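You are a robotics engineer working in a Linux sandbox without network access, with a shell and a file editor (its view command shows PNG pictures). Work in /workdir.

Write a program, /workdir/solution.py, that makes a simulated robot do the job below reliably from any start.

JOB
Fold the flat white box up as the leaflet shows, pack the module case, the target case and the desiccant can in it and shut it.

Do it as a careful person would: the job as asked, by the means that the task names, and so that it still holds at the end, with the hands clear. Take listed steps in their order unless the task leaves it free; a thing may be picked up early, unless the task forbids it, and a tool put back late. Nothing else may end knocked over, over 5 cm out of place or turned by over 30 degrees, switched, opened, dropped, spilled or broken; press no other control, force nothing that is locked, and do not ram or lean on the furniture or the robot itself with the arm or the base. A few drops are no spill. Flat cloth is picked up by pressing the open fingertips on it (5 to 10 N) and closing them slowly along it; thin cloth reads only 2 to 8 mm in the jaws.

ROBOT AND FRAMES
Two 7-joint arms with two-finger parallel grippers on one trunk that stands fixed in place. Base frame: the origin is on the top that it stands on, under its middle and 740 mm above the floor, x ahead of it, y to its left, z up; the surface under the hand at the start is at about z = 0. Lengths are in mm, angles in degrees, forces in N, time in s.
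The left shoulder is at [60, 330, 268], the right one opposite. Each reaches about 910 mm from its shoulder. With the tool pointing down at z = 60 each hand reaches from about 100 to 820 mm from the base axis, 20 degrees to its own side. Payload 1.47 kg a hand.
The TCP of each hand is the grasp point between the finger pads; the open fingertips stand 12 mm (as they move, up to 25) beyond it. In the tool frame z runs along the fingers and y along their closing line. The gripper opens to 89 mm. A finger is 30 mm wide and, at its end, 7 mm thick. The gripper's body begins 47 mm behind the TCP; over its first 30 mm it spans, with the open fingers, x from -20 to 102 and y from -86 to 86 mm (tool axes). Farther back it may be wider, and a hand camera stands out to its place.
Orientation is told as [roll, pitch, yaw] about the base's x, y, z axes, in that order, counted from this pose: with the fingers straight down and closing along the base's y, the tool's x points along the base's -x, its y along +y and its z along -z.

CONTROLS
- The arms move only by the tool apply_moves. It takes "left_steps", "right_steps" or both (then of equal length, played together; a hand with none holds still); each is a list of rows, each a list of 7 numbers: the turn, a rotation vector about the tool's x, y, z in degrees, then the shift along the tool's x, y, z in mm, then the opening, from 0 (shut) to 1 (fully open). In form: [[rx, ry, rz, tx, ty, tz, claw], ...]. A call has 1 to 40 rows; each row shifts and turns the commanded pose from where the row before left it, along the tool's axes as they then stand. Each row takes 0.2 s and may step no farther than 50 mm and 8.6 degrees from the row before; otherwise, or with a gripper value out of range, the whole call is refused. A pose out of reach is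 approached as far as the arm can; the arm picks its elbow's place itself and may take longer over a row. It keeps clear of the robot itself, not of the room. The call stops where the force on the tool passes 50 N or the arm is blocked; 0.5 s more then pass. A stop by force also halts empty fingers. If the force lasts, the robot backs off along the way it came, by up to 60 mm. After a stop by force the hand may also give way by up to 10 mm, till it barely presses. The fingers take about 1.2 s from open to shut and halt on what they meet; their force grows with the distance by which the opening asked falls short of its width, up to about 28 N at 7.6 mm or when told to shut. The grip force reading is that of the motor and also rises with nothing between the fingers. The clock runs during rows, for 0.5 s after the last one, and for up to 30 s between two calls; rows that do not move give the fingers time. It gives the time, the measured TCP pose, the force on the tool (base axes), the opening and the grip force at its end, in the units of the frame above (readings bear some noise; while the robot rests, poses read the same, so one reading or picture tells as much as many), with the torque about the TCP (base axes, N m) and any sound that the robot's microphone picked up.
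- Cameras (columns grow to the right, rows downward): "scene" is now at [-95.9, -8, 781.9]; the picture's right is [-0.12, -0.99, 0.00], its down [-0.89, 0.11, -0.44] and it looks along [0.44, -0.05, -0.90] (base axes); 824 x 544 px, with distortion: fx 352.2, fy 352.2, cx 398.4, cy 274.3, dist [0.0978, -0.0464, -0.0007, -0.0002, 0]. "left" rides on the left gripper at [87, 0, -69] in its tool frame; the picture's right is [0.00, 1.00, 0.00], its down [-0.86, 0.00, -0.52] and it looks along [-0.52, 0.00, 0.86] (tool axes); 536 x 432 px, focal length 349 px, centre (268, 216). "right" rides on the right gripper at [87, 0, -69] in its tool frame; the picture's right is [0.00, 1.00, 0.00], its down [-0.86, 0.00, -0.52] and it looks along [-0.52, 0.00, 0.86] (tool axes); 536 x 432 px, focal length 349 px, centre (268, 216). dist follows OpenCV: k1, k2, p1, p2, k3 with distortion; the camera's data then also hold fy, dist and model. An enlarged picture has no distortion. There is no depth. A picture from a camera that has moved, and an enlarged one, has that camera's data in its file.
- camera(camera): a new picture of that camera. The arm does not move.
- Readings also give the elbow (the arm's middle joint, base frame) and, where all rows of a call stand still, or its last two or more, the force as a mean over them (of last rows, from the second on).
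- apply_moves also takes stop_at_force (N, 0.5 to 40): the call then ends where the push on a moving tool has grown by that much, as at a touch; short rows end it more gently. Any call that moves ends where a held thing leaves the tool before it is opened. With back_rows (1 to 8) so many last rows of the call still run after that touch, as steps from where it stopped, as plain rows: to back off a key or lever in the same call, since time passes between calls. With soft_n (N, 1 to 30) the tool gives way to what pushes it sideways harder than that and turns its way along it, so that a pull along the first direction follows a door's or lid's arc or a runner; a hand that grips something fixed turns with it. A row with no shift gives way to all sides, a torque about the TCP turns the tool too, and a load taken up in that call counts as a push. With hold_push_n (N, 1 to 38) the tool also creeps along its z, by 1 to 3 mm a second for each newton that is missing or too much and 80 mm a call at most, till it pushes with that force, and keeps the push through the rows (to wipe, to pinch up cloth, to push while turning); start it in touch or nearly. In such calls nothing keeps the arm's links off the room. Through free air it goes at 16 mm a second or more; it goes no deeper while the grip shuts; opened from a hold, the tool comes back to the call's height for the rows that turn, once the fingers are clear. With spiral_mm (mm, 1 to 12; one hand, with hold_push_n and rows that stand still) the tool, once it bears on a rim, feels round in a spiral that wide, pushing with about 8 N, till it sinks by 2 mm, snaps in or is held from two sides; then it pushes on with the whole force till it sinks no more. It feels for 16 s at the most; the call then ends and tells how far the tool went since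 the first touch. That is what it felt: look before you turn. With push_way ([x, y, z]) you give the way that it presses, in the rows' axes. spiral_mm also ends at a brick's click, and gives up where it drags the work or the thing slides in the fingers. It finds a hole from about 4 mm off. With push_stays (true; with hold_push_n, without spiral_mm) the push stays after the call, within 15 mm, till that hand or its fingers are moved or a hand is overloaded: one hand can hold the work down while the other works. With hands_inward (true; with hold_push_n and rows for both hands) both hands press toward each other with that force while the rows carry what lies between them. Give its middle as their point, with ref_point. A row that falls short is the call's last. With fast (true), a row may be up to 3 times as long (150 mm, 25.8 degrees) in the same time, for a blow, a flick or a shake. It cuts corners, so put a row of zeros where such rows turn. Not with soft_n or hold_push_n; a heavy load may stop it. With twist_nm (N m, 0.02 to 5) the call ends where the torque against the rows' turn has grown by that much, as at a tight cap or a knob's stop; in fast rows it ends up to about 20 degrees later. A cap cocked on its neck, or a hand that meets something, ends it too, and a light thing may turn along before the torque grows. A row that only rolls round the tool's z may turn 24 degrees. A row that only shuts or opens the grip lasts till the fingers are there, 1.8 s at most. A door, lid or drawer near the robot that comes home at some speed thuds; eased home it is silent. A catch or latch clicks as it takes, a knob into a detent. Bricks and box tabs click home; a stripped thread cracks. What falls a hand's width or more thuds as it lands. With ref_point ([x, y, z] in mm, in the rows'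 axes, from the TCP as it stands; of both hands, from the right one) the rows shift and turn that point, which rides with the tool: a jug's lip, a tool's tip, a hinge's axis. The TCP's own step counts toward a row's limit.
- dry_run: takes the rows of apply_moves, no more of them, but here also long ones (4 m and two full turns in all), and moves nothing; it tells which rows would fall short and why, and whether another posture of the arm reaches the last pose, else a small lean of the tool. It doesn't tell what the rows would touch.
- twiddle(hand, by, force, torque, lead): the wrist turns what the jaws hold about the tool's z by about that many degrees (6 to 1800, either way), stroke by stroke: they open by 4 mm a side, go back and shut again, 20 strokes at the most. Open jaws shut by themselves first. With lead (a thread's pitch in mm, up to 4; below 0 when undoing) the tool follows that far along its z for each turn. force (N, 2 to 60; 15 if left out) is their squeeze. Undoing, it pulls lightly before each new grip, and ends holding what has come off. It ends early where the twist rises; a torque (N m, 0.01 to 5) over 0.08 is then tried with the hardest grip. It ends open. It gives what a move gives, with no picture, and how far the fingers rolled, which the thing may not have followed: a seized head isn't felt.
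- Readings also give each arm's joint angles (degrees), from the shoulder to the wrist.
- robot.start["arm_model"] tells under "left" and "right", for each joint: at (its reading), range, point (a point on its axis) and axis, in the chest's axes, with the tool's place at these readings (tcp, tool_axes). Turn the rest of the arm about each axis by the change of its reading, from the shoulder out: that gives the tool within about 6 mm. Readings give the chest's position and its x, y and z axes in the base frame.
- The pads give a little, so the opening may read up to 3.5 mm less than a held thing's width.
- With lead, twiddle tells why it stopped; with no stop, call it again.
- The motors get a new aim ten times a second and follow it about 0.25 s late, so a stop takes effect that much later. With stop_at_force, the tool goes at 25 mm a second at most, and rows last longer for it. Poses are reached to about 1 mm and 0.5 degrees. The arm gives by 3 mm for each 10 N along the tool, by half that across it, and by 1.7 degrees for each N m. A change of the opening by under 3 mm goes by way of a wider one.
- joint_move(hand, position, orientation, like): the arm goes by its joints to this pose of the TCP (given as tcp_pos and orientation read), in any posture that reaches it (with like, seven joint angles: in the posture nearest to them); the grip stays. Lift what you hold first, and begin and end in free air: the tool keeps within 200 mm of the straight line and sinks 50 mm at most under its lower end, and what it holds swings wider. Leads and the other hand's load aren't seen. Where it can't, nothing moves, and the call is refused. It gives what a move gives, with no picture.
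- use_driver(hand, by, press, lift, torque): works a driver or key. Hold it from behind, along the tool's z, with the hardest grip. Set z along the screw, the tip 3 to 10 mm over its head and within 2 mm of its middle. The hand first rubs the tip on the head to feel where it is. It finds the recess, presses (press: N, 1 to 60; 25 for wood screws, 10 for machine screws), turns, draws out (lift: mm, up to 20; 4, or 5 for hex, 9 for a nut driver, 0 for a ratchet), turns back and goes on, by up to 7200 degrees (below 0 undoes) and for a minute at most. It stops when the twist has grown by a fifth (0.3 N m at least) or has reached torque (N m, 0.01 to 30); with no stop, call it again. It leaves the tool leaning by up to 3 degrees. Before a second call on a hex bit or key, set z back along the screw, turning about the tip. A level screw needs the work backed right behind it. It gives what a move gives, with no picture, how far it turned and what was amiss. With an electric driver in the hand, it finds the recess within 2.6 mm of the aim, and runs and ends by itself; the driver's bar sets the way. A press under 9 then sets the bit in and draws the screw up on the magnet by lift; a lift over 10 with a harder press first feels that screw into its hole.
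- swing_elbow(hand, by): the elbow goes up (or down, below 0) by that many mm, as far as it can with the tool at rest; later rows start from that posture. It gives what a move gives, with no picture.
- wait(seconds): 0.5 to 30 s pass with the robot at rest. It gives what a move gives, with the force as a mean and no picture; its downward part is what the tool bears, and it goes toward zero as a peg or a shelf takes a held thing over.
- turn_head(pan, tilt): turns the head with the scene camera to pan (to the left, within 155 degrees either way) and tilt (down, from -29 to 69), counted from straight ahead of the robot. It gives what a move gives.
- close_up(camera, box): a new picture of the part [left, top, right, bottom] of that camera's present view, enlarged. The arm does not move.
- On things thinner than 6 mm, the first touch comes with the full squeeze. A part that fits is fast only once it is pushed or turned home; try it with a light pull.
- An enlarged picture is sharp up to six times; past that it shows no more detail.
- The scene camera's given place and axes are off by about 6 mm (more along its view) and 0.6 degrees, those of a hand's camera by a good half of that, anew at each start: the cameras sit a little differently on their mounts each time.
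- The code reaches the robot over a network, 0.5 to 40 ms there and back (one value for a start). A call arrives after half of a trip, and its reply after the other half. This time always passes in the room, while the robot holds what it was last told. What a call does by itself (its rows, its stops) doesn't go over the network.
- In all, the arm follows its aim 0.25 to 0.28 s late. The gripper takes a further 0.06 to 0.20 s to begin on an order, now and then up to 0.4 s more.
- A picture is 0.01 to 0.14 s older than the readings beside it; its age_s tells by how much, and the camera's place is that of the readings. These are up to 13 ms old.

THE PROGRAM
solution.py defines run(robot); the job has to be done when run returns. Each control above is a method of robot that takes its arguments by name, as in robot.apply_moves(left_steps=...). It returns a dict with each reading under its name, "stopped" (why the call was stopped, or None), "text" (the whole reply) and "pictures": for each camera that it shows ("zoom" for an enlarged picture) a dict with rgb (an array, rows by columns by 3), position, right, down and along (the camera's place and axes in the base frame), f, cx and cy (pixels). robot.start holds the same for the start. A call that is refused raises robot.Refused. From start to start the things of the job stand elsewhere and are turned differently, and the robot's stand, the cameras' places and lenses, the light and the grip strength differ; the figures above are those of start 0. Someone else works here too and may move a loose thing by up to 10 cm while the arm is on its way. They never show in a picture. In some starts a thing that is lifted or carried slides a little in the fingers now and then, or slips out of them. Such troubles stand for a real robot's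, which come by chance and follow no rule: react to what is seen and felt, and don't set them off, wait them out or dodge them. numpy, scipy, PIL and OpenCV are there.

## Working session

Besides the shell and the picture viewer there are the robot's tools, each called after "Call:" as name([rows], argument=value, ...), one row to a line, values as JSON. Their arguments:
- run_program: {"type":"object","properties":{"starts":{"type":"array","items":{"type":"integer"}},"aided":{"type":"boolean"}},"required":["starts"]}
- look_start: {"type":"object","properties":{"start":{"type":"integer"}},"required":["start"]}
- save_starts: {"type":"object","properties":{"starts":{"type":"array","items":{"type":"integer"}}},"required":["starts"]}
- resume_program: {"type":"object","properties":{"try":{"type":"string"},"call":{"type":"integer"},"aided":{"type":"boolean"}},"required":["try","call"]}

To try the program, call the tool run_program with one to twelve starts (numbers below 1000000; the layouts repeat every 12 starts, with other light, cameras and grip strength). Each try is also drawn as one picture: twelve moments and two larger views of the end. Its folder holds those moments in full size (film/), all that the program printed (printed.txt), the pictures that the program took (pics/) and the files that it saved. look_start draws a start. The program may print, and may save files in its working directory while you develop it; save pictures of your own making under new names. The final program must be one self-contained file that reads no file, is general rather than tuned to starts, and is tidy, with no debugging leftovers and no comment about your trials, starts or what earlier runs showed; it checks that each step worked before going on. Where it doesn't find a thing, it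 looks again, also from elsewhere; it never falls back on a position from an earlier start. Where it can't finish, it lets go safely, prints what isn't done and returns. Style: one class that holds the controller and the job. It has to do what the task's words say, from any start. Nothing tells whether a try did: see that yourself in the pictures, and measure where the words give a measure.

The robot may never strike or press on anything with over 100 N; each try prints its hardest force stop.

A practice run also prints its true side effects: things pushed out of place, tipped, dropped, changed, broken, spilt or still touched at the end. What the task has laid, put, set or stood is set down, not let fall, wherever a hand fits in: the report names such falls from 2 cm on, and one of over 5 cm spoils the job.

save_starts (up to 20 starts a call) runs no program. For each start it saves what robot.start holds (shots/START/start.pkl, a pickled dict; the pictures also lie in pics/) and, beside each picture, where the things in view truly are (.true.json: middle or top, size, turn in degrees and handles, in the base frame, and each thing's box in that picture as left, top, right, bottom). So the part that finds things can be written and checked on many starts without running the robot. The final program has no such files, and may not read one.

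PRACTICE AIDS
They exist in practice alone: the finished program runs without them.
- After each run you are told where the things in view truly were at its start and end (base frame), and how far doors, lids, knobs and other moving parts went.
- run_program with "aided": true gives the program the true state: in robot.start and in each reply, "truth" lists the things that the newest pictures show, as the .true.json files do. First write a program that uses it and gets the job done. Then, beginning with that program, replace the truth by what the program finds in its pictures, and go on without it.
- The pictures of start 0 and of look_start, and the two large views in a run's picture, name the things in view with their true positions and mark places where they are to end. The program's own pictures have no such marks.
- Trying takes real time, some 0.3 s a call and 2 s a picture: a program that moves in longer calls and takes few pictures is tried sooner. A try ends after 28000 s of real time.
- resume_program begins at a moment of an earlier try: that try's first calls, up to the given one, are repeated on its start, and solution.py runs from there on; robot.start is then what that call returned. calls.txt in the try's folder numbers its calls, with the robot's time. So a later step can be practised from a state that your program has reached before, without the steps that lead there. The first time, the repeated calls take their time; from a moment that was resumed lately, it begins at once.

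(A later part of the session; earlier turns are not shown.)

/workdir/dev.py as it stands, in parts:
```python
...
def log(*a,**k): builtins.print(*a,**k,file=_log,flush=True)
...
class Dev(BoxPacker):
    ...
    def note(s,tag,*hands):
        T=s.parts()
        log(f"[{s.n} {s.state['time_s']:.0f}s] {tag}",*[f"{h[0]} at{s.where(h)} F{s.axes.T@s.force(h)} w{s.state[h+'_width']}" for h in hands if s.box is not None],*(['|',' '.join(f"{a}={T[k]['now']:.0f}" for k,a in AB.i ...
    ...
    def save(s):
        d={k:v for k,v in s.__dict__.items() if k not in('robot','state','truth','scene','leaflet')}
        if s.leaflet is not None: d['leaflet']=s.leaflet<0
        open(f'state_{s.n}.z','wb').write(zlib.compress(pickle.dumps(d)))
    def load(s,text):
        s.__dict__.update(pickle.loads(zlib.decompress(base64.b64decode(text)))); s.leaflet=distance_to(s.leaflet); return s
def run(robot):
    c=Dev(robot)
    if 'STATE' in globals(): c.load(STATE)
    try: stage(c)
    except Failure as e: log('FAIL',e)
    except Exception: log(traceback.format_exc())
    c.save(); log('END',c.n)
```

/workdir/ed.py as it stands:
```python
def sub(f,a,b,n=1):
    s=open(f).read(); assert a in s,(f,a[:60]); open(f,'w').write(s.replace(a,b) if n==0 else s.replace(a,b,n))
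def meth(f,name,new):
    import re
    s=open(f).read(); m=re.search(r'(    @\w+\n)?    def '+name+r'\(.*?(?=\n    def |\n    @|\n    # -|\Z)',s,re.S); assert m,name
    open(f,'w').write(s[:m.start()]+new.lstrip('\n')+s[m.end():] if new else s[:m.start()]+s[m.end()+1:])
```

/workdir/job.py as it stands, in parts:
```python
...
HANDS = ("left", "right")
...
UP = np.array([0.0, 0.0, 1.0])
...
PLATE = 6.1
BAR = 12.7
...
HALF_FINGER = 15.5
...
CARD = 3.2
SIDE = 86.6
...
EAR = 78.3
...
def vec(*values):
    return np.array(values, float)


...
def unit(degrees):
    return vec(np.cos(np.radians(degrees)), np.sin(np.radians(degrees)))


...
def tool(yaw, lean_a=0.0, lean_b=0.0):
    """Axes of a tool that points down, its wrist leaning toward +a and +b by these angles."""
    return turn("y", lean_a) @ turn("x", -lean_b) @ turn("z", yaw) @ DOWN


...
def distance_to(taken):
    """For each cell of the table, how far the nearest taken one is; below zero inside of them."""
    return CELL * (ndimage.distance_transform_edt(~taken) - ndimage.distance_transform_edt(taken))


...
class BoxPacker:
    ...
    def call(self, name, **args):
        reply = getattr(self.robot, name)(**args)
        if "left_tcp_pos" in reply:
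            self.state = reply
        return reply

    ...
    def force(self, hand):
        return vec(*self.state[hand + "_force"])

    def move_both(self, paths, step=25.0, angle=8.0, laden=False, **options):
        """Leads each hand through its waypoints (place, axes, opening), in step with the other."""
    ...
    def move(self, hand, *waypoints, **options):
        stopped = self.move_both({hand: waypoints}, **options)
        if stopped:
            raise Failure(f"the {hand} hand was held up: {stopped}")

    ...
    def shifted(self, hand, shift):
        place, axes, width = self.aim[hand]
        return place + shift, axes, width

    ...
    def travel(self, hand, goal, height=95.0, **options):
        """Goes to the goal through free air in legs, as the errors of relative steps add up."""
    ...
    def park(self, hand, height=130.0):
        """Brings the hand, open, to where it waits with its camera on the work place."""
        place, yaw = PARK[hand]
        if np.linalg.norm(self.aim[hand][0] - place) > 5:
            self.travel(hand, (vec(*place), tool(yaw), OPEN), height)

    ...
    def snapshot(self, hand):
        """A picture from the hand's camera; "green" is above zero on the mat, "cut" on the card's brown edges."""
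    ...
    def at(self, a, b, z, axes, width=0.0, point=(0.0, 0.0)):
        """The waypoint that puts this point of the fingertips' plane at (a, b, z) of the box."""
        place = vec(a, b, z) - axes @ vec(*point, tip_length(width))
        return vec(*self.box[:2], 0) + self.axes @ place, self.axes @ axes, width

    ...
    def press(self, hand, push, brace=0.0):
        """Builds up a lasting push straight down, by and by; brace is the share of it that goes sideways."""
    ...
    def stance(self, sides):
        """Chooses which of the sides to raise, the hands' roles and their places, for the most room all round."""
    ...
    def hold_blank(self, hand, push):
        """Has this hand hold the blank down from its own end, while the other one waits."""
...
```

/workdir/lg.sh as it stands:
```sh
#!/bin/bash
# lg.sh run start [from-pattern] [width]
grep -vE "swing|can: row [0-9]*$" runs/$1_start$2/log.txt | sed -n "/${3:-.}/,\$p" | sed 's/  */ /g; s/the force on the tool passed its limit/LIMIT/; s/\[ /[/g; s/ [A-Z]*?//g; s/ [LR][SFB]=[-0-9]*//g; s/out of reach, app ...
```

```bash
cd /workdir && for s in 26 32; do echo == $s; grep -vE "can: row [0-9]*$" runs/055_start$s/log.txt | sed -n '/STEP fold_ears (1/,/STEP fold_ears (-1/p' | sed 's/  */ /g; s/the force on the tool passed its limit/LIMIT/; s/\[ /[/g; s/ [A-Z]*?//g' | cut -c1-175 | head -9; done; ./lg.sh 055 32 "crease_roll" 165 | grep -v "low r"
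```

```text
== 26
[227 329s] STEP fold_ears (1,) | LS=80 RS=81 [243, 16, 2] 0.0 0
[236 338s] pin r at[12. -24.7 3. ] F[-1.5 -2.9 16.4] w0.0 | LS=80 RS=81 [243, 16, 2] 0.0 0
 <240> swing left 95 [122.9 111.2 76.7] [29.6, -38.2, 53.2, 166.0, 34.1, 54.5, 94.9]
 <241> swing left 25 [123. 111.3 76.6] [47.0, -29.7, 33.2, 167.4, 18.1, 48.7, 107.3] by 32 from J3 53.2 1.1s [0.1 0.1 -0.1]
[243 351s] ear l at[-57.1 60.2 13. ] F[0.9 0.7 0.5] w0.0 | LS=76 RS=81 LB=164 [250, 10, 2] -1.0 0
[249 371s] ear l at[63.1 61.3 16.9] F[6.8 6.3 8.1] w0.0 | LS=76 RS=142 RF=-15 LB=96 RB=-15 [237, 3, 1] 5.0 0
[255 385s] refit [-5.1 -11.6 4.8] 0.26 | LS=76 RS=84 RF=-5 LB=96 [237, 3, 2] 5.0 0
[255 385s] angle 98 0.28 0.01 | LS=76 RS=84 RF=-5 LB=96 [237, 3, 2] 5.0 0
[255 385s] angle 8 0.16 0.01 | LS=76 RS=84 RF=-5 LB=96 [237, 3, 2] 5.0 0
== 32
[260 386s] STEP fold_ears (1,) | LS=80 RS=81 [244, 17, 2] 0.0 0
[269 395s] pin r at[11.9 -24.3 3.3] F[-1.1 -2.5 15.5] w0.0 | LS=80 RS=81 [244, 17, 2] 0.0 0
 <273> swing left 122 [125.2 110.4 75.8] [24.4, -42.6, 58.7, 165.7, 40.1, 57.0, 90.1]
 <274> swing left 16 [124.8 110.3 76.1] [48.7, -28.9, 30.6, 167.5, 16.7, 48.0, 108.0] by 47 from J3 58.7 1.3s [-0.4 -0.1 0.3]
[276 408s] ear l at[-56.7 61.8 13.7] F[0.7 1.1 0.2] w0.0 | LS=76 RS=81 LB=158 [250, 13, 2] -1.0 0
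[282 427s] ear l at[57.1 60.6 13.6] F[-0.8 -1. 1.3] w0.0 | LS=76 RS=80 LB=92 RB=132 [249, 13, 2] -1.0 0
[288 440s] refit [5.5 -3.1 -1.5] 0.54 | LS=76 RS=79 LB=92 RB=76 [249, 13, 2] -2.0 0
[288 440s] angle 94 0.31 0.01 | LS=76 RS=79 LB=92 RB=76 [249, 13, 2] -2.0 0
[288 440s] angle 78 0.44 0.01 | LS=76 RS=79 LB=92 RB=76 [249, 13, 2] -2.0 0
[321 498s] STEP crease_roll () | [249, 13, 2] -2.0 0
[326 505s] pin l at[6.4 25.3 3. ] F[-1.4 2.1 27.3] w0.1 | [249, 13, 1] -2.0 0
[331 512s] edge r at[6.1 -169.8 0.1] F[1.1 -1.1 1. ] w0.1 | [249, 13, 1] -2.0 0
[332 513s] edge r at[6. -169.3 0. ] F[0.9 -6.7 2.7] w0.1 | [249, 13, 1] -2.0 0
[333 515s] squeeze -2.0 1.2 6.0 l at[6.4 25.2 3. ] F[-0.8 1.5 26.6] w0.1 r at[6.1 -169. 0.6] F[1.4 -6. 0.2] w0.1 | [249, 13, 1] -2.0 0
[334 516s] squeeze -3.5 2.3 10.3 l at[6.4 25.2 3. ] F[-0.9 2.6 27.2] w0.1 r at[6.1 -168.6 0.5] F[1.7 -10.3 0.9] w0.1 | [249, 13, 1] -2.0 0
[335 519s] lifted r at[5.7 -163.7 24.2] F[1.9 -10.2 1.1] w0.1 | FW=8 WT=10 IW=9 [249, 13, 1] -2.0 0
[336 521s] on r at[6.1 -139.3 41. ] F[-2.2 -5.6 6.5] w0.1 | WT=58 IW=14 [249, 13, 1] -2.0 0
[337 523s] rest | WT=25 [249, 13, 1] -2.0 0
[346 540s] STEP raise_front () | WT=71 [249, 13, 1] -2.0 0
[351 546s] pinched the inner wall r at[-0. -120.3 23.3] F[-2.5 4.1 0.5] w3.4 | FW=2 WT=82 IW=5 [249, 13, 1] -2.0 0
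[352 549s] raise r at[0.1 -97.6 53.9] F[0. -0.4 -8.5] w2.8 | FW=57 WT=46 [249, 13, 1] -2.0 0
[356 559s] bent r at[-0.1 -93. 26.6] F[1.5 -6.1 3.2] w0.0 | FW=93 WT=59 [249, 13, 1] -2.0 0
[358 567s] after r at[0.4 -119.1 17.4] F[-0.7 0.2 -0.3] w0.0 | FW=53 WT=59 [249, 13, 1] -2.0 0
[358 567s] STEP lock_front () | FW=53 WT=59 [249, 13, 1] -2.0 0
[367 579s] first l at[-3.5 83.7 36.7] F[-0.5 -0.3 2. ] w89.1 | FW=52 WT=59 [249, 13, 2] -2.0 0
[368 582s] second l at[-0.2 83.7 30.7] F[-0.4 0.8 2.6] w78.1 | FW=52 WT=59 [249, 13, 2] -2.0 0
[369 583s] held l at[0.2 83.7 30.1] F[-0.4 -0.1 3.2] w78.4 | FW=52 WT=59 [249, 13, 2] -2.0 0
[371 590s] rolling r at[6.7 -69. 29.1] F[1.1 -2.1 5.4] w30.6 | FW=86 WT=93 IW=29 [249, 13, 2] -2.0 0
[373 596s] pinched the rolled wall r at[6.5 -71.7 9.4] F[-0.8 -0.4 4.2] w22.6 | FW=88 WT=97 IW=60 [249, 13, 2] -2.0 0
[388 612s] pin l at[5.8 24.5 2.9] F[-0.3 0.7 28.3] w0.0 | FW=89 WT=88 IW=72 [249, 13, 1] -2.0 0
[393 617s] pull 2 r at[6.5 -77.8 9.9] F[-0.3 8.8 -4.2] w9.5 | FW=90 WT=71 IW=109 [249, 13, 1] -2.0 0
 <395> heard: click, click
[405 632s] located [248.8 13.2 -1.9] 1.00 | WT=82 [249, 13, 2] -2.0 0
[405 632s] STEP crease_back () | WT=82 [249, 13, 2] -2.0 0
[413 640s] pinched the front wall r at[0.6 -78.2 7.1] F[-0.2 -0.4 0.4] w9.3 | FW=90 WT=83 IW=98 [250, 13, 2] -2.0 0
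[414 643s] slid r at[0.1 -78.4 7.3] F[0.2 0.5 0.4] w9.3 | FW=90 WT=83 IW=98 [256, -69, 2] 0.0 0
[415 650s] tipped r at[0.5 3.8 140.5] F[1.8 1.4 3.2] w10.2 | FW=91 WT=83 IW=98 BW=55 [257, -27, 72] -1.0 57
[417 659s] back r at[0.1 -78.2 6.2] F[-1.2 -0.1 0.2] w9.0 | FW=90 WT=83 IW=97 [256, -69, 2] 0.0 0
[419 661s] STEP bend_wing (1,) | FW=89 WT=84 IW=95 [256, -69, 2] 0.0 0
[423 664s] located [257. -69.8 -0.2] 0.93 | FW=89 WT=84 IW=95 BW=22 [256, -69, 2] 0.0 0
[434 676s] pin r at[-0.6 -34.7 2.7] F[-1.3 -0.1 19.8] w0.2 | FW=89 WT=84 IW=95 BW=22 [256, -69, 2] 0.0 0
 <440> stopped in row 26 (right hand): LIMIT at 51 N 
 <444> stopped in row 3 (right hand): LIMIT at 54 N 
[444 697s] TROUBLE the right hand was held up: stopped in row 3 (right hand): the force on the tool passed it l at[45.7 62.9 206.7] F[0.7 0.1 0.2] w49.5 r at[-1.2 -3
[457 715s] located [258. -69.7 -0.3] 0.88 | FW=89 WT=84 IW=95 BW=30 [257, -69, 2] 0.0 0
[460 718s] located [258. -69.7 -0.3] 0.85 | FW=89 WT=84 IW=95 BW=30 [257, -69, 2] 0.0 0
[471 729s] pin r at[-0.2 -35.2 2.6] F[-0.9 -2.6 20.8] w0.2 | FW=89 WT=84 IW=95 BW=30 [257, -69, 2] 0.0 0
[480 748s] fetched l at[44.2 63.1 206.6] F[0.3 0.2 0. ] w50.4 | FW=89 WT=84 IW=95 BW=82 LID=8 [257, -69, 2] 0.0 0
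[483 754s] pinched the wing l at[104.4 86. 160.3] F[0.7 -0.2 -0.7] w2.7 | FW=89 WT=84 IW=95 BW=84 LID=7 [257, -69, 2] 0.0 0
[484 759s] twist l at[77.7 64.2 160.4] F[1.6 0. -0.6] w3.3 | FW=89 WT=84 IW=95 BW=84 LID=6 RW=99 [257, -69, 2] 0.0 0
[488 769s] STEP hem_wing (1,) | FW=89 WT=84 IW=95 BW=40 [257, -69, 1] 0.0 0
[492 780s] fetched l at[45. 62.3 206.8] F[-0.1 -0.2 -0.2] w50.4 | FW=89 WT=84 IW=95 BW=83 LID=7 RW=56 [257, -69, 2] -1.0 0
[500 799s] pinched the doubled wing l at[75.6 84.9 160.3] F[3.2 0.8 0.6] w5.7 | FW=89 WT=84 IW=95 BW=84 LID=7 RW=172 [256, -68, 1] 0.0 0
[507 814s] STEP bend_wing (-1,) | FW=89 WT=84 IW=95 BW=38 [256, -68, 2] 0.0 0
[511 818s] located [257.2 -68.8 0.2] 0.91 | FW=89 WT=84 IW=95 BW=36 RW=103 [256, -68, 2] 0.0 0
[522 830s] pin r at[0.5 -35.1 2.8] F[-2.3 -1.1 20.7] w0.0 | FW=89 WT=84 IW=95 BW=38 [257, -68, 2] 0.0 0
[528 840s] fetched l at[45.4 62.5 205.8] F[-0.4 0.4 -0.5] w50.2 | FW=89 WT=84 IW=95 BW=83 LID=8 RW=103 [257, -68, 1] 0.0 0
[531 848s] pinched the wing l at[-104.6 86.9 160.1] F[-0.7 0.4 0.5] w2.8 | FW=89 WT=84 IW=95 BW=83 LID=7 [257, -68, 2] 0.0 0
[532 852s] twist l at[-78.5 63.6 160. ] F[-0.1 0.3 -0.2] w3.0 | FW=89 WT=84 IW=95 BW=85 LID=6 LW=100 [257, -68, 1] 0.0 0
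[536 861s] STEP hem_wing (-1,) | FW=89 WT=84 IW=95 BW=38 [257, -68, 1] 0.0 0
[540 872s] fetched l at[47. 61.1 206. ] F[-0.4 0.2 0. ] w50.6 | FW=89 WT=84 IW=95 BW=84 LID=8 RW=103 [257, -67, 2] 0.0 0
 <546> stopped in row 6 (left hand): the held thing left the tool; the commanded pose is now the measured one
[549 890s] pinched the doubled wing l at[-74.5 84.2 159.7] F[-3.5 1.6 0. ] w6.1 | FW=89 WT=84 IW=95 BW=85 LID=6 LW=172 [258, -67, 2] 0.0 0
[556 907s] STEP bend_flap () | FW=89 WT=84 IW=95 BW=36 [258, -67, 2] 0.0 0
[560 911s] located [259.1 -67.7 -0.1] 0.87 | FW=89 WT=84 IW=95 BW=35 LW=101 RW=103 [258, -67, 2] 0.0 0
[571 922s] pin r at[-0.1 -35.4 2.6] F[-3.6 -2.2 23.3] w0.2 | FW=89 WT=84 IW=95 BW=36 [258, -67, 1] 0.0 0
[577 933s] fetched l at[44.8 62.4 206.7] F[-0.2 0.6 -0.3] w50.1 | FW=89 WT=84 IW=95 BW=83 LID=8 RW=103 [259, -67, 2] 0.0 0
[580 937s] pinched the flap l at[30.6 85.3 199.4] F[0.8 0.4 -0.1] w2.8 | FW=89 WT=84 IW=95 BW=83 LID=8 RW=103 [259, -67, 2] 0.0 0
[581 942s] flap l at[30.8 241.4 107.2] F[1.2 2. 2.4] w2.8 | FW=89 WT=84 IW=95 BW=30 LID=2 LW=101 RW=103 FL=101 [259, -67, 1] 0.0 0
[589 956s] STEP pack () | FW=89 WT=84 IW=95 BW=40 [259, -67, 2] 0.0 0
[596 963s] pinched the front wall r at[-0. -78.4 7. ] F[0.5 0.7 -0.2] w9.3 | FW=89 WT=85 IW=96 BW=40 [259, -68, 2] 0.0 0
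[597 965s] slid r at[-1. -78.5 7.2] F[0.5 -0.1 -0.3] w9.3 | FW=90 WT=85 IW=96 BW=40 FL=57 [254, 0, 2] 0.0 0
[603 971s] located [254.8 -0.9 -0.2] 0.85 | WT=85 IW=94 BW=40 LW=101 RW=103 FL=57 [254, 0, 2] 0.0 0
[603 971s] approach module case [344. -252. 115.6] [25. 180. 0.] | WT=85 IW=94 BW=40 LW=101 RW=103 FL=57 [254, 0, 2] 0.0 0
[603 971s] approach module case [344. -252. 115.6] [25. 180. 0.] | WT=85 IW=94 BW=40 LW=101 RW=103 FL=57 [254, 0, 2] 0.0 0
[612 985s] pinched the module case r at[91.2 -251.3 6. ] F[-0.2 0.7 -0.7] w52.0 | FW=89 WT=85 IW=94 BW=39 LW=101 RW=103 FL=57 [254, 0, 2] 0.0 0
[628 1004s] TROUBLE the box has shifted l at[63.8 331.6 167.9] F[0.6 0.1 0.9] w88.5 r at[-37.9 4.6 54.4] F[1.1 1.6 2.8] w52.0 | FW=89 WT=85 IW=94 BW=39 FL=57 [245, 3
[639 1019s] set r at[91.1 -252.1 12.1] F[1. -0.4 1.3] w52.0 | FW=89 WT=85 IW=94 BW=20 LW=101 RW=103 FL=57 [245, 34, 2] -2.0 0
[657 1042s] located [246.3 33. -1.6] 0.73 | WT=85 IW=94 BW=39 LW=101 RW=103 FL=57 [245, 34, 2] -2.0 0
[663 1048s] located [246. 33. -1.6] 0.88 | FW=89 WT=85 IW=94 BW=38 LW=101 RW=103 FL=57 [245, 34, 2] -2.0 0
[673 1058s] pinched the front wall r at[0.3 -77.8 7.3] F[0. -0.3 -0.6] w9.5 | FW=89 WT=86 IW=95 BW=39 [245, 34, 2] -1.0 0
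[674 1060s] slid r at[0.2 -78.3 7.5] F[-0.6 -0.9 0.6] w9.1 | FW=89 WT=86 IW=95 BW=39 [255, 0, 2] 0.0 0
[682 1068s] located [255.4 -0.5 0.1] 0.93 | FW=89 WT=86 IW=93 BW=38 LW=101 RW=103 FL=57 [254, 0, 2] 0.0 0
[682 1068s] approach module case [344.1 -253.1 115.5] [25. 180. 0.] | FW=89 WT=86 IW=93 BW=38 LW=101 RW=103 FL=57 [254, 0, 2] 0.0 0
[682 1068s] approach module case [344.1 -253.1 115.5] [25. 180. 0.] | FW=89 WT=86 IW=93 BW=38 LW=101 RW=103 FL=57 [254, 0, 2] 0.0 0
[690 1081s] pinched the module case r at[87.7 -253.1 5.4] F[-0.1 -0.8 0.5] w52.2 | FW=89 WT=86 IW=93 RW=103 FL=57 [254, 0, 2] 0.0 0
[708 1102s] set r at[-38.3 6.2 14.4] F[0.5 -0.7 0.5] w52.2 | FW=89 WT=86 IW=93 BW=38 LW=101 [254, 0, 2] 0.0 0
[716 1111s] located [255.6 -0.5 0. ] 0.80 | FW=89 WT=86 IW=93 BW=38 LW=101 RW=103 FL=57 [254, 0, 2] 0.0 0
[716 1111s] module case at [-38.6 5.4] 90 | FW=89 WT=86 IW=93 BW=38 LW=101 RW=103 FL=57 [254, 0, 2] 0.0 0
[716 1111s] approach target case [432.3 -399.9 114.9] [25. 180. 0.] | FW=89 WT=86 IW=93 BW=38 LW=101 RW=103 FL=57 [254, 0, 2] 0.0 0
[716 1111s] approach target case [432.3 -399.9 114.9] [25. 180. 0.] | FW=89 WT=86 IW=93 BW=38 LW=101 RW=103 FL=57 [254, 0, 2] 0.0 0
[725 1125s] pinched the target case r at[177.5 -399.8 6.1] F[0.5 0.8 0.7] w47.9 | FW=89 WT=86 IW=93 BW=38 LW=101 RW=103 FL=57 [254, 0, 2] 0.0 0
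 <726> stopped in row 4 (right hand): the held thing left the tool; the commanded pose is now the measured one
[726 1127s] TROUBLE the right hand was held up: stopped in row 4 (right hand): the held thing left the tool; t l at[94.6 370.2 315. ] F[-0.4 -0.1 0.7] w0.0 r at[90.4
[741 1148s] located [255.3 -0.3 0.1] 0.91 | WT=86 IW=93 BW=38 LW=101 RW=103 FL=57 [254, 0, 2] 0.0 0
[745 1151s] located [255.2 -0.5 0.1] 0.74 | WT=86 IW=93 BW=38 LW=101 RW=103 FL=57 [254, 0, 2] 0.0 0
[745 1151s] module case at [-38.4 5.5] 90 | WT=86 IW=93 BW=38 LW=101 RW=103 FL=57 [254, 0, 2] 0.0 0
[745 1151s] approach target case [345. -383.7 295.2] [25. 180. 0.] | WT=86 IW=93 BW=38 LW=101 RW=103 FL=57 [254, 0, 2] 0.0 0
[745 1151s] approach target case [345. -383.7 295.2] [25. 180. 0.] | WT=86 IW=93 BW=38 LW=101 RW=103 FL=57 [254, 0, 2] 0.0 0
[754 1163s] approach target case [388.4 -392. 115. ] [25. 180. 0.] | BW=38 LW=101 RW=103 FL=57 [254, 0, 2] 0.0 0
[764 1177s] pinched the target case r at[133.1 -391.6 6.1] F[0.1 -0.3 2.9] w47.9 | BW=38 LW=101 RW=103 FL=57 [254, 0, 2] 0.0 0
[782 1200s] set r at[36.4 -18.2 9.1] F[-0.1 0. 0.6] w47.9 | FW=89 WT=86 IW=93 BW=38 FL=57 [254, 0, 2] 0.0 0
[790 1208s] located [255.5 -0.5 0. ] 0.82 | WT=86 IW=93 BW=38 LW=101 RW=103 FL=57 [254, 0, 2] 0.0 0
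[790 1208s] module case at [-38.1 5.5] 91 | WT=86 IW=93 BW=38 LW=101 RW=103 FL=57 [254, 0, 2] 0.0 0
[790 1208s] target case at [35.9 -20.1] 90 | WT=86 IW=93 BW=38 LW=101 RW=103 FL=57 [254, 0, 2] 0.0 0
[790 1208s] approach desiccant can [531.3 -241. 1.5] [25. 345. 0.] | WT=86 IW=93 BW=38 LW=101 RW=103 FL=57 [254, 0, 2] 0.0 0
[790 1208s] approach desiccant can [531.3 -241. 1.5] [25. 345. 0.] | WT=86 IW=93 BW=38 LW=101 RW=103 FL=57 [254, 0, 2] 0.0 0
[799 1224s] pinched the desiccant can r at[276.1 -240.7 5.7] F[-0.6 -0.1 -0.2] w28.5 | BW=38 LW=101 RW=103 FL=57 [254, 0, 2] 0.0 0
[822 1255s] set r at[35.8 44.8 7.9] F[0.2 -0.6 0.3] w28.5 | FW=89 WT=86 IW=93 BW=38 RW=103 FL=57 [254, 0, 2] 0.0 0
[832 1265s] located [255.7 -0.3 0.1] 0.83 | WT=86 IW=93 BW=38 LW=101 RW=103 FL=57 [254, 0, 2] 0.0 0
[832 1265s] module case at [-38.6 5.5] 90 | WT=86 IW=93 BW=38 LW=101 RW=103 FL=57 [254, 0, 2] 0.0 0
[832 1265s] target case at [35.5 -20. ] 90 | WT=86 IW=93 BW=38 LW=101 RW=103 FL=57 [254, 0, 2] 0.0 0
[832 1265s] desiccant can at [36.3 41.3] 90 | WT=86 IW=93 BW=38 LW=101 RW=103 FL=57 [254, 0, 2] 0.0 0
[832 1265s] STEP shut () | WT=86 IW=93 BW=38 LW=101 RW=103 FL=57 [254, 0, 2] 0.0 0
[842 1275s] pinched the front wall r at[0.9 -78.3 7.2] F[-0.9 0.2 0.1] w9.6 | FW=89 WT=87 IW=94 BW=38 FL=57 [254, 0, 2] 0.0 0
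[843 1276s] slid r at[0.5 -78.3 7.4] F[0.1 -0.6 0.3] w9.2 | FW=89 WT=87 IW=94 BW=38 FL=57 [254, 0, 2] 0.0 0
[847 1286s] upright l at[44.4 103.2 172.1] F[1. 0.9 -0.4] w0.0 | FW=89 WT=87 IW=94 BW=82 LID=7 LW=100 RW=103 FL=57 [253, 0, 2] 0.0 0
[848 1289s] broken l at[45.7 28.4 154.7] F[0.6 1.1 0.4] w0.0 | FW=89 WT=87 IW=94 BW=91 LID=27 LW=100 RW=103 FL=57 [254, 0, 2] 0.0 0
[858 1302s] stop r at[14.7 -97.8 14.9] F[-0.1 -3.2 1. ] w0.3 | FW=89 WT=87 IW=92 BW=91 LID=27 LW=100 RW=103 FL=57 [254, 0, 2] 0.0 0
[859 1303s] over l at[32. 9. 143.3] F[0.6 0.8 0.6] w0.0 | FW=89 WT=87 IW=92 BW=89 LID=37 LW=100 RW=103 FL=57 [253, 1, 2] 0.0 0
[860 1304s] over l at[24.9 -3.3 133.1] F[0.1 0.5 0.9] w0.0 | FW=89 WT=87 IW=92 BW=89 LID=44 LW=100 RW=103 FL=57 [253, 1, 2] 0.0 0
[861 1305s] over l at[17.9 -13.6 121.6] F[0.2 0.1 0.3] w0.0 | FW=89 WT=87 IW=92 BW=89 LID=50 LW=100 RW=103 FL=57 [253, 1, 2] 0.0 0
[863 1311s] backed l at[-0.1 42.2 45.9] F[0.8 0.6 0.3] w88.8 | FW=89 WT=87 IW=92 BW=91 LID=77 RW=102 FL=57 [253, 1, 2] 0.0 0
[865 1315s] guide r at[14.2 -90.7 46. ] F[-0.8 -2.9 -0.7] w0.3 l at[-0. 43.3 47.4] F[0.6 2.9 5.1] w89.7 | FW=89 WT=87 IW=92 BW=87 LID=78 LW=100 RW=102 FL=85 [253, 1,
[866 1316s] guide r at[14.8 -78.7 46.6] F[0.1 -3.9 -0.4] w0.3 l at[-0.1 43.9 46.3] F[0.5 3.4 2.2] w89.2 | FW=89 WT=87 IW=92 BW=86 LID=81 LW=100 RW=102 FL=107 [253, 1
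[867 1318s] tuck r at[14.7 -79.2 46.3] F[0.7 -3.9 -3.5] w0.3 l at[-0.4 42.3 45.4] F[-2.2 4.9 6.4] w89.7 | FW=89 WT=87 IW=92 BW=87 LID=82 LW=100 RW=102 FL=109 [253, 0
[868 1319s] tuck r at[14.5 -80. 45.4] F[0.2 -5.5 0.3] w0.3 l at[0. 42.2 44.5] F[-0.9 4.5 7. ] w89.7 | FW=89 WT=87 IW=92 BW=87 LID=84 LW=100 RW=102 FL=109 [253, 0, 2]
[869 1320s] tuck r at[14.1 -80.8 45. ] F[-0.1 -5.2 0.1] w0.3 l at[0.1 42.5 43.1] F[-2.4 5.4 6.6] w90.1 | FW=89 WT=87 IW=92 BW=86 LID=86 RW=102 FL=107 [253, 0, 2] 0.0
[870 1321s] off r at[14.5 -83.6 46.3] F[1.2 -4. 0.9] w0.3 l at[0.2 42.2 42.9] F[-0.5 5.2 5.6] w90.1 | FW=89 WT=87 IW=92 BW=87 LID=86 LW=100 RW=102 FL=97 [253, 0, 2] 
[871 1322s] off r at[15. -85.6 48. ] F[0.9 -0.8 0.6] w0.3 l at[0.1 41.8 42. ] F[0.7 1.9 3.2] w89.8 | FW=89 WT=87 IW=92 BW=87 LID=86 LW=100 RW=102 FL=90 [253, 0, 2] 0
[872 1323s] off r at[15.3 -99.3 47. ] F[-0.4 0.5 -0.1] w0.3 l at[0.1 41.6 41.8] F[1.7 1.7 2.5] w89.8 | FW=89 WT=87 IW=92 BW=87 LID=86 LW=100 RW=102 FL=90 [253, 0, 2]
[874 1327s] second r at[15.4 -54.3 54.4] F[0.1 0.3 1.3] w0.3 l at[-0.3 41.7 39.9] F[-0.3 1.2 -0.8] w88.7 | FW=89 WT=87 IW=92 BW=87 LID=89 LW=100 RW=102 FL=89 [253, 0
[876 1330s] down r at[14.8 -53.9 45.4] F[1.1 -0.3 1.5] w0.3 | FW=89 WT=87 IW=92 BW=87 LID=93 RW=102 FL=86 [253, 0, 2] 0.0 0
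[889 1351s] located [254.7 -0.8 0.1] 0.88 | FW=89 WT=87 IW=92 BW=87 LID=93 RW=102 FL=86 [253, 0, 2] 0.0 0
[893 1355s] shut True True | FW=89 WT=87 IW=92 BW=87 LID=93 RW=102 FL=86 [253, 0, 2] 0.0 0
END 897
```

View /workdir/runs/055_start32/film.png

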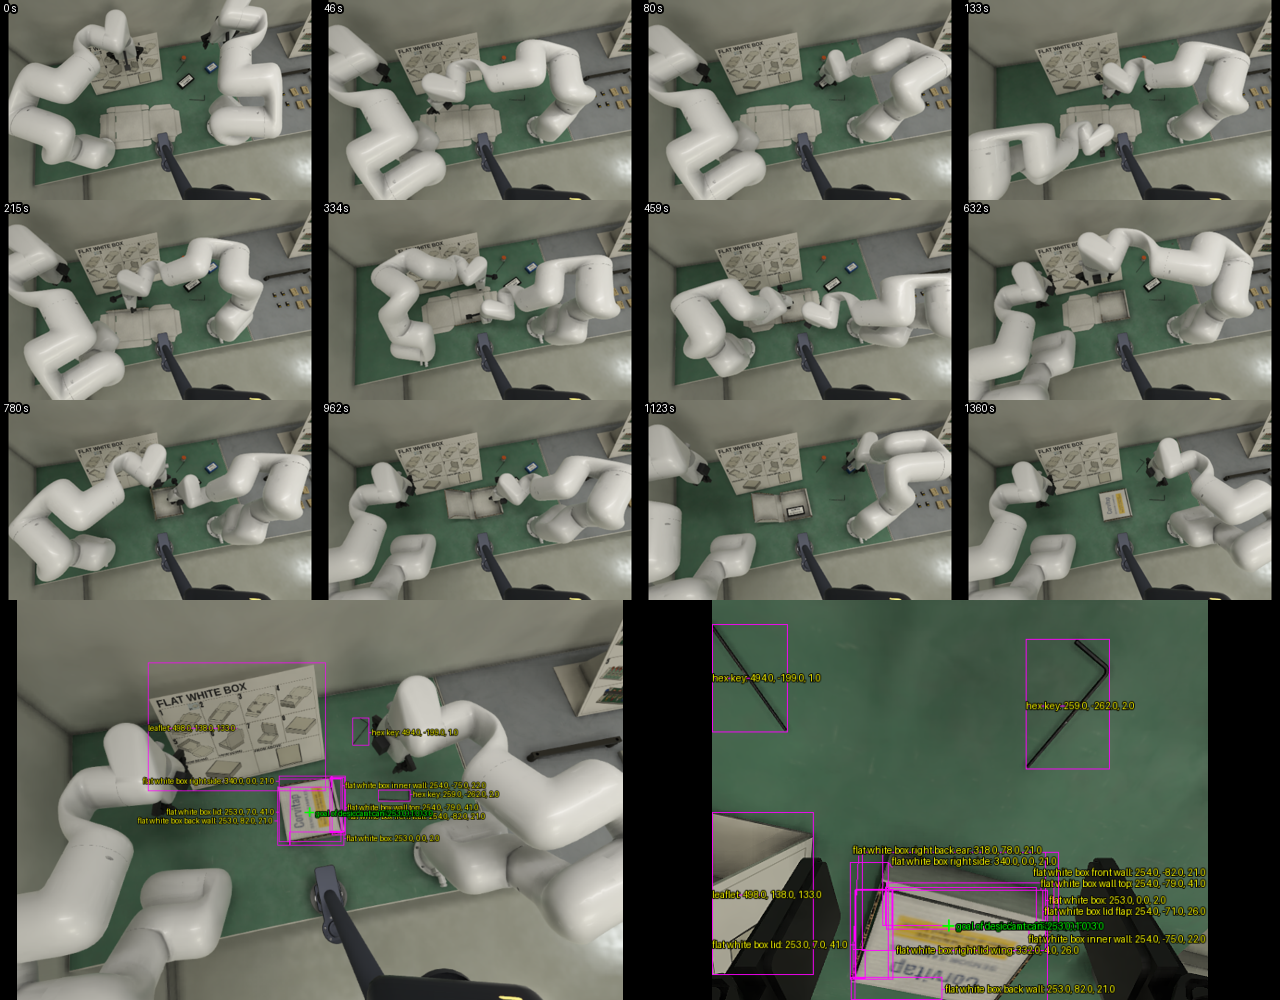

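```bash
cd /workdir && cat > mk2.sh <<'E'
#!/bin/bash
# ./mk2.sh [runs/NNN_startK/state_N.z ...]  -> dev solution.py (with saved controller states for resumes; the nearest one is taken)
cd /workdir; cat p[0-7]_*.py > job.py; cat job.py dev.py st.py > solution.py; echo "STATES=[]" >> solution.py
for f in "$@"; do echo "STATES.append('$(base64 -w0 $f)')" >> solution.py; done; python3 -m py_compile solution.py; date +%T
E
python3 - <<'E'
from ed import *
sub('dev.py',"""    def load(s,text):
        s.__dict__.update(pickle.loads(zlib.decompress(base64.b64decode(text)))); s.leaflet=distance_to(s.leaflet); return s
""","""    def load(s,texts):
        D=[pickle.loads(zlib.decompress(base64.b64decode(t))) for t in texts]
        s.__dict__.update(min(D,key=lambda d:abs(d.get('t',s.state['time_s'])-s.state['time_s'])*10+sum(np.linalg.norm(d['aim'][h][0]-d['bias'][h]-s.state[h+'_tcp_pos']) for h in HANDS)))
        if s.leaflet is not None: s.leaflet=distance_to(s.leaflet)
""")
sub('dev.py',"if 'STATE' in globals(): c.load(STATE)","if STATES and robot.start['time_s']>1: c.load(STATES)")
sub('dev.py',"        if s.leaflet is not None: d['leaflet']","        d['t']=s.state['time_s']\n        if s.leaflet is not None: d['leaflet']")
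E
cat > st.py <<'E'
def stage(c):
    if c.n==52:
        side,hand,spot,holder,pin=c.stance(c.flat_sides)
        for each in HANDS[::-1]: c.park(each)
        a,b,axes=pin
        c.travel(holder,c.at(a,b,15,axes),45)
        z=5
        c.move(holder,c.at(a,b,z,axes),step=5)
        for k in range(12):
            z-=1
            c.move(holder,*[c.at(a,b,z,axes)]*2); c.note(f'z{z}',holder)
            if c.force(holder)[2]>27: break
        for k in range(3): c.call('wait',seconds=2); c.note('wait',holder)
        for k in range(3): c.move(hand,c.shifted(hand,UP*10),step=1); c.note('other',holder)
        for k in range(2): c.move(holder,*[c.aim[holder]]*4); c.note('self',holder)
        for k in range(2): c.move_both({hand:[c.shifted(hand,-UP*10)],holder:[c.aim[holder]]},step=1); c.note('both',holder)
        c.snapshot(hand); c.call('wait',seconds=10); c.note('wait',holder)
        c.move(holder,c.at(a,b,6,axes),step=2)
        c.press(holder,28)
        for k in range(8): c.move(hand,c.aim[hand]); c.note('stay',holder)
    else:
        hand,holder=HANDS; side,end=-1,1
        c.hold_blank(holder,16)
        path=[]
        for angle, lean in np.linspace((-30, 9), (146, 0), 10):
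            along, normal = vec(-side, end) * unit(90 - angle), vec(side, end) * unit(angle)
            axes = tool(180 + 45 * end, np.interp(angle, (-30, 30, 60), (0, -6, 0)), -lean * end)
            reach = max(np.array([(HALF_FINGER, PLATE), (8, BAR)]) @ np.abs(normal @ axes[:2, :2]))
            place = vec(side * (SIDE + 2), end * EAR) + 32 * along + (reach + CARD / 2 - 1) * normal
            path.append(c.at(*place, 13, axes)); log(angle,place)
        c.travel(hand,path[0],76); c.note('start',hand)
        for p in path[1:]:
            c.move(hand,p,step=5); c.note(f"{c.state['left_joint angles']}",*HANDS)
E
./mk2.sh runs/055_start31/state_52.z runs/055_start26/state_227.z
```

```text
21:18:53
```

Call:
resume_program(try="055_start31", call=52)

```text
start 31: the program crashed; ended at 60 s after 0 calls; force stops 0; side effects: none; picture: runs/056_start31/film.png
truly, at the start (base frame, mm): flat white box middle [215.0, 29.0, 2.0], turned 167.0 degrees; module case middle [398.0, -433.0, 10.0], turned 74.0 degrees; flat white box inside top [214.0, 27.0, 3.0], turned 167.0 degrees; target case middle [289.0, -375.0, 11.0], turned -14.0 degrees; desiccant can middle [332.0, -224.0, 14.0], turned -134.0 degrees; leaflet middle [504.0, -22.0, 133.0], turned -93.0 degrees; flat white box left side middle [318.0, 6.0, 2.0], turned to 0.0 degrees (shut 90.0, open 0.0); flat white box left back ear middle [296.0, -92.0, 2.0], turned to 0.0 degrees (shut 90.0, open 0.0); hex key middle [259.0, -412.0, 2.0], turned -104.0 degrees; hex key middle [499.0, -352.0, 1.0], turned -78.0 degrees; flat white box left front ear middle [340.0, 106.0, 2.0], turned to 0.0 degrees (shut 90.0, open 0.0); flat white box left lid wing middle [266.0, -187.0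, 2.0], turned to 0.0 degrees (shut 90.0, open 0.0); flat white box back wall middle [193.0, -70.0, 2.0], turned to -0.0 degrees (shut 90.0, open 0.0); flat white box front wall middle [237.0, 128.0, 2.0], turned to -0.0 degrees (shut 90.0, open 0.0); flat white box lid middle [172.0, -164.0, 2.0], turned to 0.0 degrees (shut 90.0, open 0.0); flat white box wall top middle [242.0, 150.0, 2.0], turned to 0.0 degrees (shut 90.0, open 0.0)
truly, at the end (base frame, mm): flat white box middle [215.0, 29.0, 2.0], turned 167.0 degrees; module case middle [398.0, -433.0, 10.0], turned 74.0 degrees; flat white box inside top [214.0, 27.0, 3.0], turned 167.0 degrees; target case middle [289.0, -375.0, 11.0], turned -14.0 degrees; desiccant can middle [332.0, -224.0, 14.0], turned -134.0 degrees; flat white box back wall middle [193.0, -70.0, 2.0], turned to -0.0 degrees (shut 90.0, open 0.0); flat white box left back ear middle [296.0, -92.0, 2.0], turned to 0.0 degrees (shut 90.0, open 0.0); flat white box lid middle [172.0, -164.0, 2.0], turned to 0.0 degrees (shut 90.0, open 0.0); flat white box left lid wing middle [266.0, -187.0, 2.0], turned to 0.0 degrees (shut 90.0, open 0.0); flat white box left side middle [318.0, 6.0, 2.0], turned to 0.0 degrees (shut 90.0, open 0.0); flat white box right back ear middle [90.0, -46.0, 2.0], turned to 0.0 degrees (shut 90.0, open 0.0); flat white box right lid wing middle [77.0, -145.0, 2.0], turned to 0.0 degrees (shut 90.0, open 0.0); flat white box lid flap middle [152.0, -253.0, 2.0], turned to 0.0 degrees (shut 90.0, open 0.0); flat white box right side middle [111.0, 52.0, 2.0], turned to 0.0 degrees (shut 90.0, open 0.0); leaflet middle [504.0, -22.0, 133.0], turned -93.0 degrees; flat white box front wall middle [237.0, 128.0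, 2.0], turned to -0.0 degrees (shut 90.0, open 0.0)
truly, parts that move: flat white box left side turns from 90 (shut) to 0 (open) degrees: 0 at the start, 0 to 0 on the way, 0 at the end; flat white box left back ear turns from 90 (shut) to 0 (open) degrees: 0 at the start, 0 to 0 on the way, 0 at the end; flat white box left front ear turns from 90 (shut) to 0 (open) degrees: 0 at the start, 0 to 0 on the way, 0 at the end; flat white box left lid wing turns from 90 (shut) to 0 (open) degrees: 0 at the start, 0 to 0 on the way, 0 at the end; flat white box back wall turns from 90 (shut) to 0 (open) degrees: -0 at the start, -0 to -0 on the way, -0 at the end; flat white box front wall turns from 90 (shut) to 0 (open) degrees: -0 at the start, -0 to -0 on the way, -0 at the end; flat white box lid turns from 90 (shut) to 0 (open) degrees: 0 at the start, 0 to 0 on the way, 0 at the end; flat white box wall top turns from 90 (shut) to 0 (open) degrees: 0 at the start, 0 to 0 on the way, 0 at the end
Traceback (most recent call last):
  File "solution.py", line 1434, in run
    if STATES and robot.start['time_s']>1: c.load(STATES)
                                           ~~~~~~^^^^^^^^
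TypeError: 'NoneType' object is not callable
```

Call:
resume_program(try="055_start26", call=227, aided=true)

```text
start 26: the program crashed; ended at 329 s after 0 calls; force stops 0; side effects: none; picture: runs/057_start26/film.png
truly, at the start (base frame, mm): flat white box middle [176.0, 149.0, 2.0], turned -161.0 degrees; module case middle [510.0, -83.0, 10.0], turned 142.0 degrees; flat white box inside top [177.0, 148.0, 3.0], turned -161.0 degrees; target case middle [387.0, -248.0, 11.0], turned 95.0 degrees; desiccant can middle [256.0, -283.0, 14.0], turned 160.0 degrees; leaflet middle [491.0, 256.0, 133.0], turned -95.0 degrees; flat white box left back ear middle [309.0, 89.0, 2.0], turned to 0.0 degrees (shut 90.0, open 0.0); flat white box left side middle [276.0, 184.0, 2.0], turned to 0.0 degrees (shut 90.0, open 0.0); flat white box left lid wing middle [333.0, -8.0, 2.0], turned to 0.0 degrees (shut 90.0, open 0.0); hex key middle [291.0, -230.0, 2.0], turned -135.0 degrees; hex key middle [499.0, -152.0, 1.0], turned -78.0 degrees; flat white box left front ear middle [243.0, 281.0, 2.0], turned to 0.0 degrees (shut 90.0, open 0.0); flat white box lid flap middle [271.0, -124.0, 2.0], turned to 0.0 degrees (shut 90.0, open 0.0); flat white box back wall middle [209.0, 54.0, 2.0], turned to -0.0 degrees (shut 90.0, open 0.0); flat white box lid middle [241.0, -37.0, 2.0], turned to 0.0 degrees (shut 90.0, open 0.0); flat white box front wall middle [143.0, 245.0, 2.0], turned to -0.0 degrees (shut 90.0, open 0.0)
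truly, at the end (base frame, mm): flat white box middle [243.0, 16.0, 2.0], turned 0.0 degrees; module case middle [510.0, -83.0, 10.0], turned 142.0 degrees; flat white box inside top [243.0, 18.0, 3.0], turned 0.0 degrees; flat white box lid flap middle [242.0, 305.0, 2.0], turned to -0.0 degrees (shut 90.0, open 0.0); leaflet middle [491.0, 256.0, 133.0], turned -95.0 degrees; flat white box right lid wing middle [339.0, 216.0, 2.0], turned to 0.0 degrees (shut 90.0, open 0.0); flat white box lid middle [242.0, 213.0, 2.0], turned to -0.0 degrees (shut 90.0, open 0.0); flat white box right back ear middle [333.0, 117.0, 21.0], turned to -1.2 degrees (shut 90.0, open 0.0); flat white box left lid wing middle [146.0, 215.0, 2.0], turned to 0.0 degrees (shut 90.0, open 0.0); flat white box right side middle [333.0, 16.0, 21.0], turned to 80.7 degrees (shut 90.0, open 0.0); flat white box back wall middle [243.0, 117.0, 2.0], turned to 0.0 degrees (shut 90.0, open 0.0); flat white box left back ear middle [153.0, 116.0, 20.0], turned to -0.9 degrees (shut 90.0, open 0.0); flat white box left side middle [153.0, 15.0, 21.0], turned to 79.8 degrees (shut 90.0, open 0.0); flat white box right front ear middle [334.0, -86.0, 21.0], turned to -1.2 degrees (shut 90.0, open 0.0); flat white box front wall middle [244.0, -85.0, 2.0], turned to 0.4 degrees (shut 90.0, open 0.0); flat white box left front ear middle [153.0, -87.0, 21.0], turned to -0.9 degrees (shut 90.0, open 0.0)
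truly, parts that move: flat white box left back ear turns from 90 (shut) to 0 (open) degrees: 0 at the start, -7.5 to 0.1 on the way, -0.9 at the end; flat white box left side turns from 90 (shut) to 0 (open) degrees: 0 at the start, 0 to 137.8 on the way, 79.8 at the end; flat white box left lid wing turns from 90 (shut) to 0 (open) degrees: 0 at the start, 0 to 0 on the way, 0 at the end; flat white box left front ear turns from 90 (shut) to 0 (open) degrees: 0 at the start, -7.5 to 0 on the way, -0.9 at the end; flat white box lid flap turns from 90 (shut) to 0 (open) degrees: 0 at the start, 0 to 0 on the way, -0 at the end; flat white box back wall turns from 90 (shut) to 0 (open) degrees: -0 at the start, -1.5 to 0.3 on the way, 0 at the end; flat white box lid turns from 90 (shut) to 0 (open) degrees: 0 at the start, -0.7 to 0.1 on the way, -0 at the end; flat white box front wall turns from 90 (shut) to 0 (open) degrees: -0 at the start, -0 to 0.7 on the way, 0.4 at the end
Traceback (most recent call last):
  File "solution.py", line 1434, in run
    if STATES and robot.start['time_s']>1: c.load(STATES)
                                           ~~~~~~^^^^^^^^
TypeError: 'NoneType' object is not callable
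```

```bash
cd /workdir; ls runs | tail -2; ./lg.sh 056 31 . 100; sed 's/  */ /g; s/\[ /[/g; s/ [A-Z]*?//g' runs/057_start26/log.txt | cut -c1-220
```

```text
056_start31
057_start26
```

```bash
cd /workdir && sed -i 's/def load(s,texts)/def restore(s,texts)/; s/c.load(STATES)/c.restore(STATES)/' dev.py && ./mk2.sh runs/055_start31/state_52.z runs/055_start26/state_227.z
```

```text
21:34:31
```

Call:
resume_program(try="055_start31", call=52)

```text
start 31: the program ran to its end; ended at 136 s after 45 calls; force stops 0; side effects: sample box is still touched; picture: runs/058_start31/film.png
truly, at the start (base frame, mm): flat white box middle [215.0, 29.0, 2.0], turned 167.0 degrees; module case middle [398.0, -433.0, 10.0], turned 74.0 degrees; flat white box inside top [214.0, 27.0, 3.0], turned 167.0 degrees; target case middle [289.0, -375.0, 11.0], turned -14.0 degrees; desiccant can middle [332.0, -224.0, 14.0], turned -134.0 degrees; leaflet middle [504.0, -22.0, 133.0], turned -93.0 degrees; flat white box left side middle [318.0, 6.0, 2.0], turned to 0.0 degrees (shut 90.0, open 0.0); flat white box left back ear middle [296.0, -92.0, 2.0], turned to 0.0 degrees (shut 90.0, open 0.0); hex key middle [259.0, -412.0, 2.0], turned -104.0 degrees; hex key middle [499.0, -352.0, 1.0], turned -78.0 degrees; flat white box left front ear middle [340.0, 106.0, 2.0], turned to 0.0 degrees (shut 90.0, open 0.0); flat white box left lid wing middle [266.0, -187.0, 2.0], turned to 0.0 degrees (shut 90.0, open 0.0); flat white box back wall middle [193.0, -70.0, 2.0], turned to -0.0 degrees (shut 90.0, open 0.0); flat white box front wall middle [237.0, 128.0, 2.0], turned to -0.0 degrees (shut 90.0, open 0.0); flat white box lid middle [172.0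, -164.0, 2.0], turned to 0.0 degrees (shut 90.0, open 0.0); flat white box wall top middle [242.0, 150.0, 2.0], turned to 0.0 degrees (shut 90.0, open 0.0)
truly, at the end (base frame, mm): flat white box middle [215.0, 27.0, 2.0], turned 167.0 degrees; module case middle [398.0, -433.0, 10.0], turned 74.0 degrees; flat white box inside top [215.0, 25.0, 3.0], turned 167.0 degrees; target case middle [289.0, -375.0, 11.0], turned -14.0 degrees; desiccant can middle [332.0, -224.0, 14.0], turned -134.0 degrees; flat white box right side middle [111.0, 50.0, 2.0], turned to 0.2 degrees (shut 90.0, open 0.0); flat white box right back ear middle [90.0, -49.0, 2.0], turned to 0.2 degrees (shut 90.0, open 0.0); flat white box right front ear middle [134.0, 150.0, 2.0], turned to 0.0 degrees (shut 90.0, open 0.0); flat white box back wall middle [193.0, -72.0, 2.0], turned to 0.2 degrees (shut 90.0, open 0.0); flat white box front wall middle [237.0, 125.0, 2.0], turned to 0.0 degrees (shut 90.0, open 0.0); flat white box wall top middle [242.0, 148.0, 2.0], turned to -0.0 degrees (shut 90.0, open 0.0); flat white box inner wall middle [247.0, 170.0, 2.0], turned to -0.0 degrees (shut 90.0, open 0.0); flat white box left side middle [319.0, 4.0, 2.0], turned to 0.0 degrees (shut 90.0, open 0.0); flat white box left lid wing middle [266.0, -189.0, 2.0], turned to -0.0 degrees (shut 90.0, open 0.0); flat white box left back ear middle [297.0, -94.0, 2.0], turned to 0.1 degrees (shut 90.0, open 0.0); flat white box left front ear middle [341.0, 104.0, 2.0], turned to -0.0 degrees (shut 90.0, open 0.0)
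truly, parts that move: flat white box left side turns from 90 (shut) to 0 (open) degrees: 0 at the start, 0 to 0 on the way, 0 at the end; flat white box left back ear turns from 90 (shut) to 0 (open) degrees: 0 at the start, 0 to 0.1 on the way, 0.1 at the end; flat white box left front ear turns from 90 (shut) to 0 (open) degrees: 0 at the start, 0 to 0 on the way, -0 at the end; flat white box left lid wing turns from 90 (shut) to 0 (open) degrees: 0 at the start, 0 to 0 on the way, -0 at the end; flat white box back wall turns from 90 (shut) to 0 (open) degrees: -0 at the start, -0 to 0.2 on the way, 0.2 at the end; flat white box front wall turns from 90 (shut) to 0 (open) degrees: -0 at the start, -0 to -0 on the way, 0 at the end; flat white box lid turns from 90 (shut) to 0 (open) degrees: 0 at the start, 0 to 0 on the way, 0 at the end; flat white box wall top turns from 90 (shut) to 0 (open) degrees: 0 at the start, 0 to 0 on the way, -0 at the end
```

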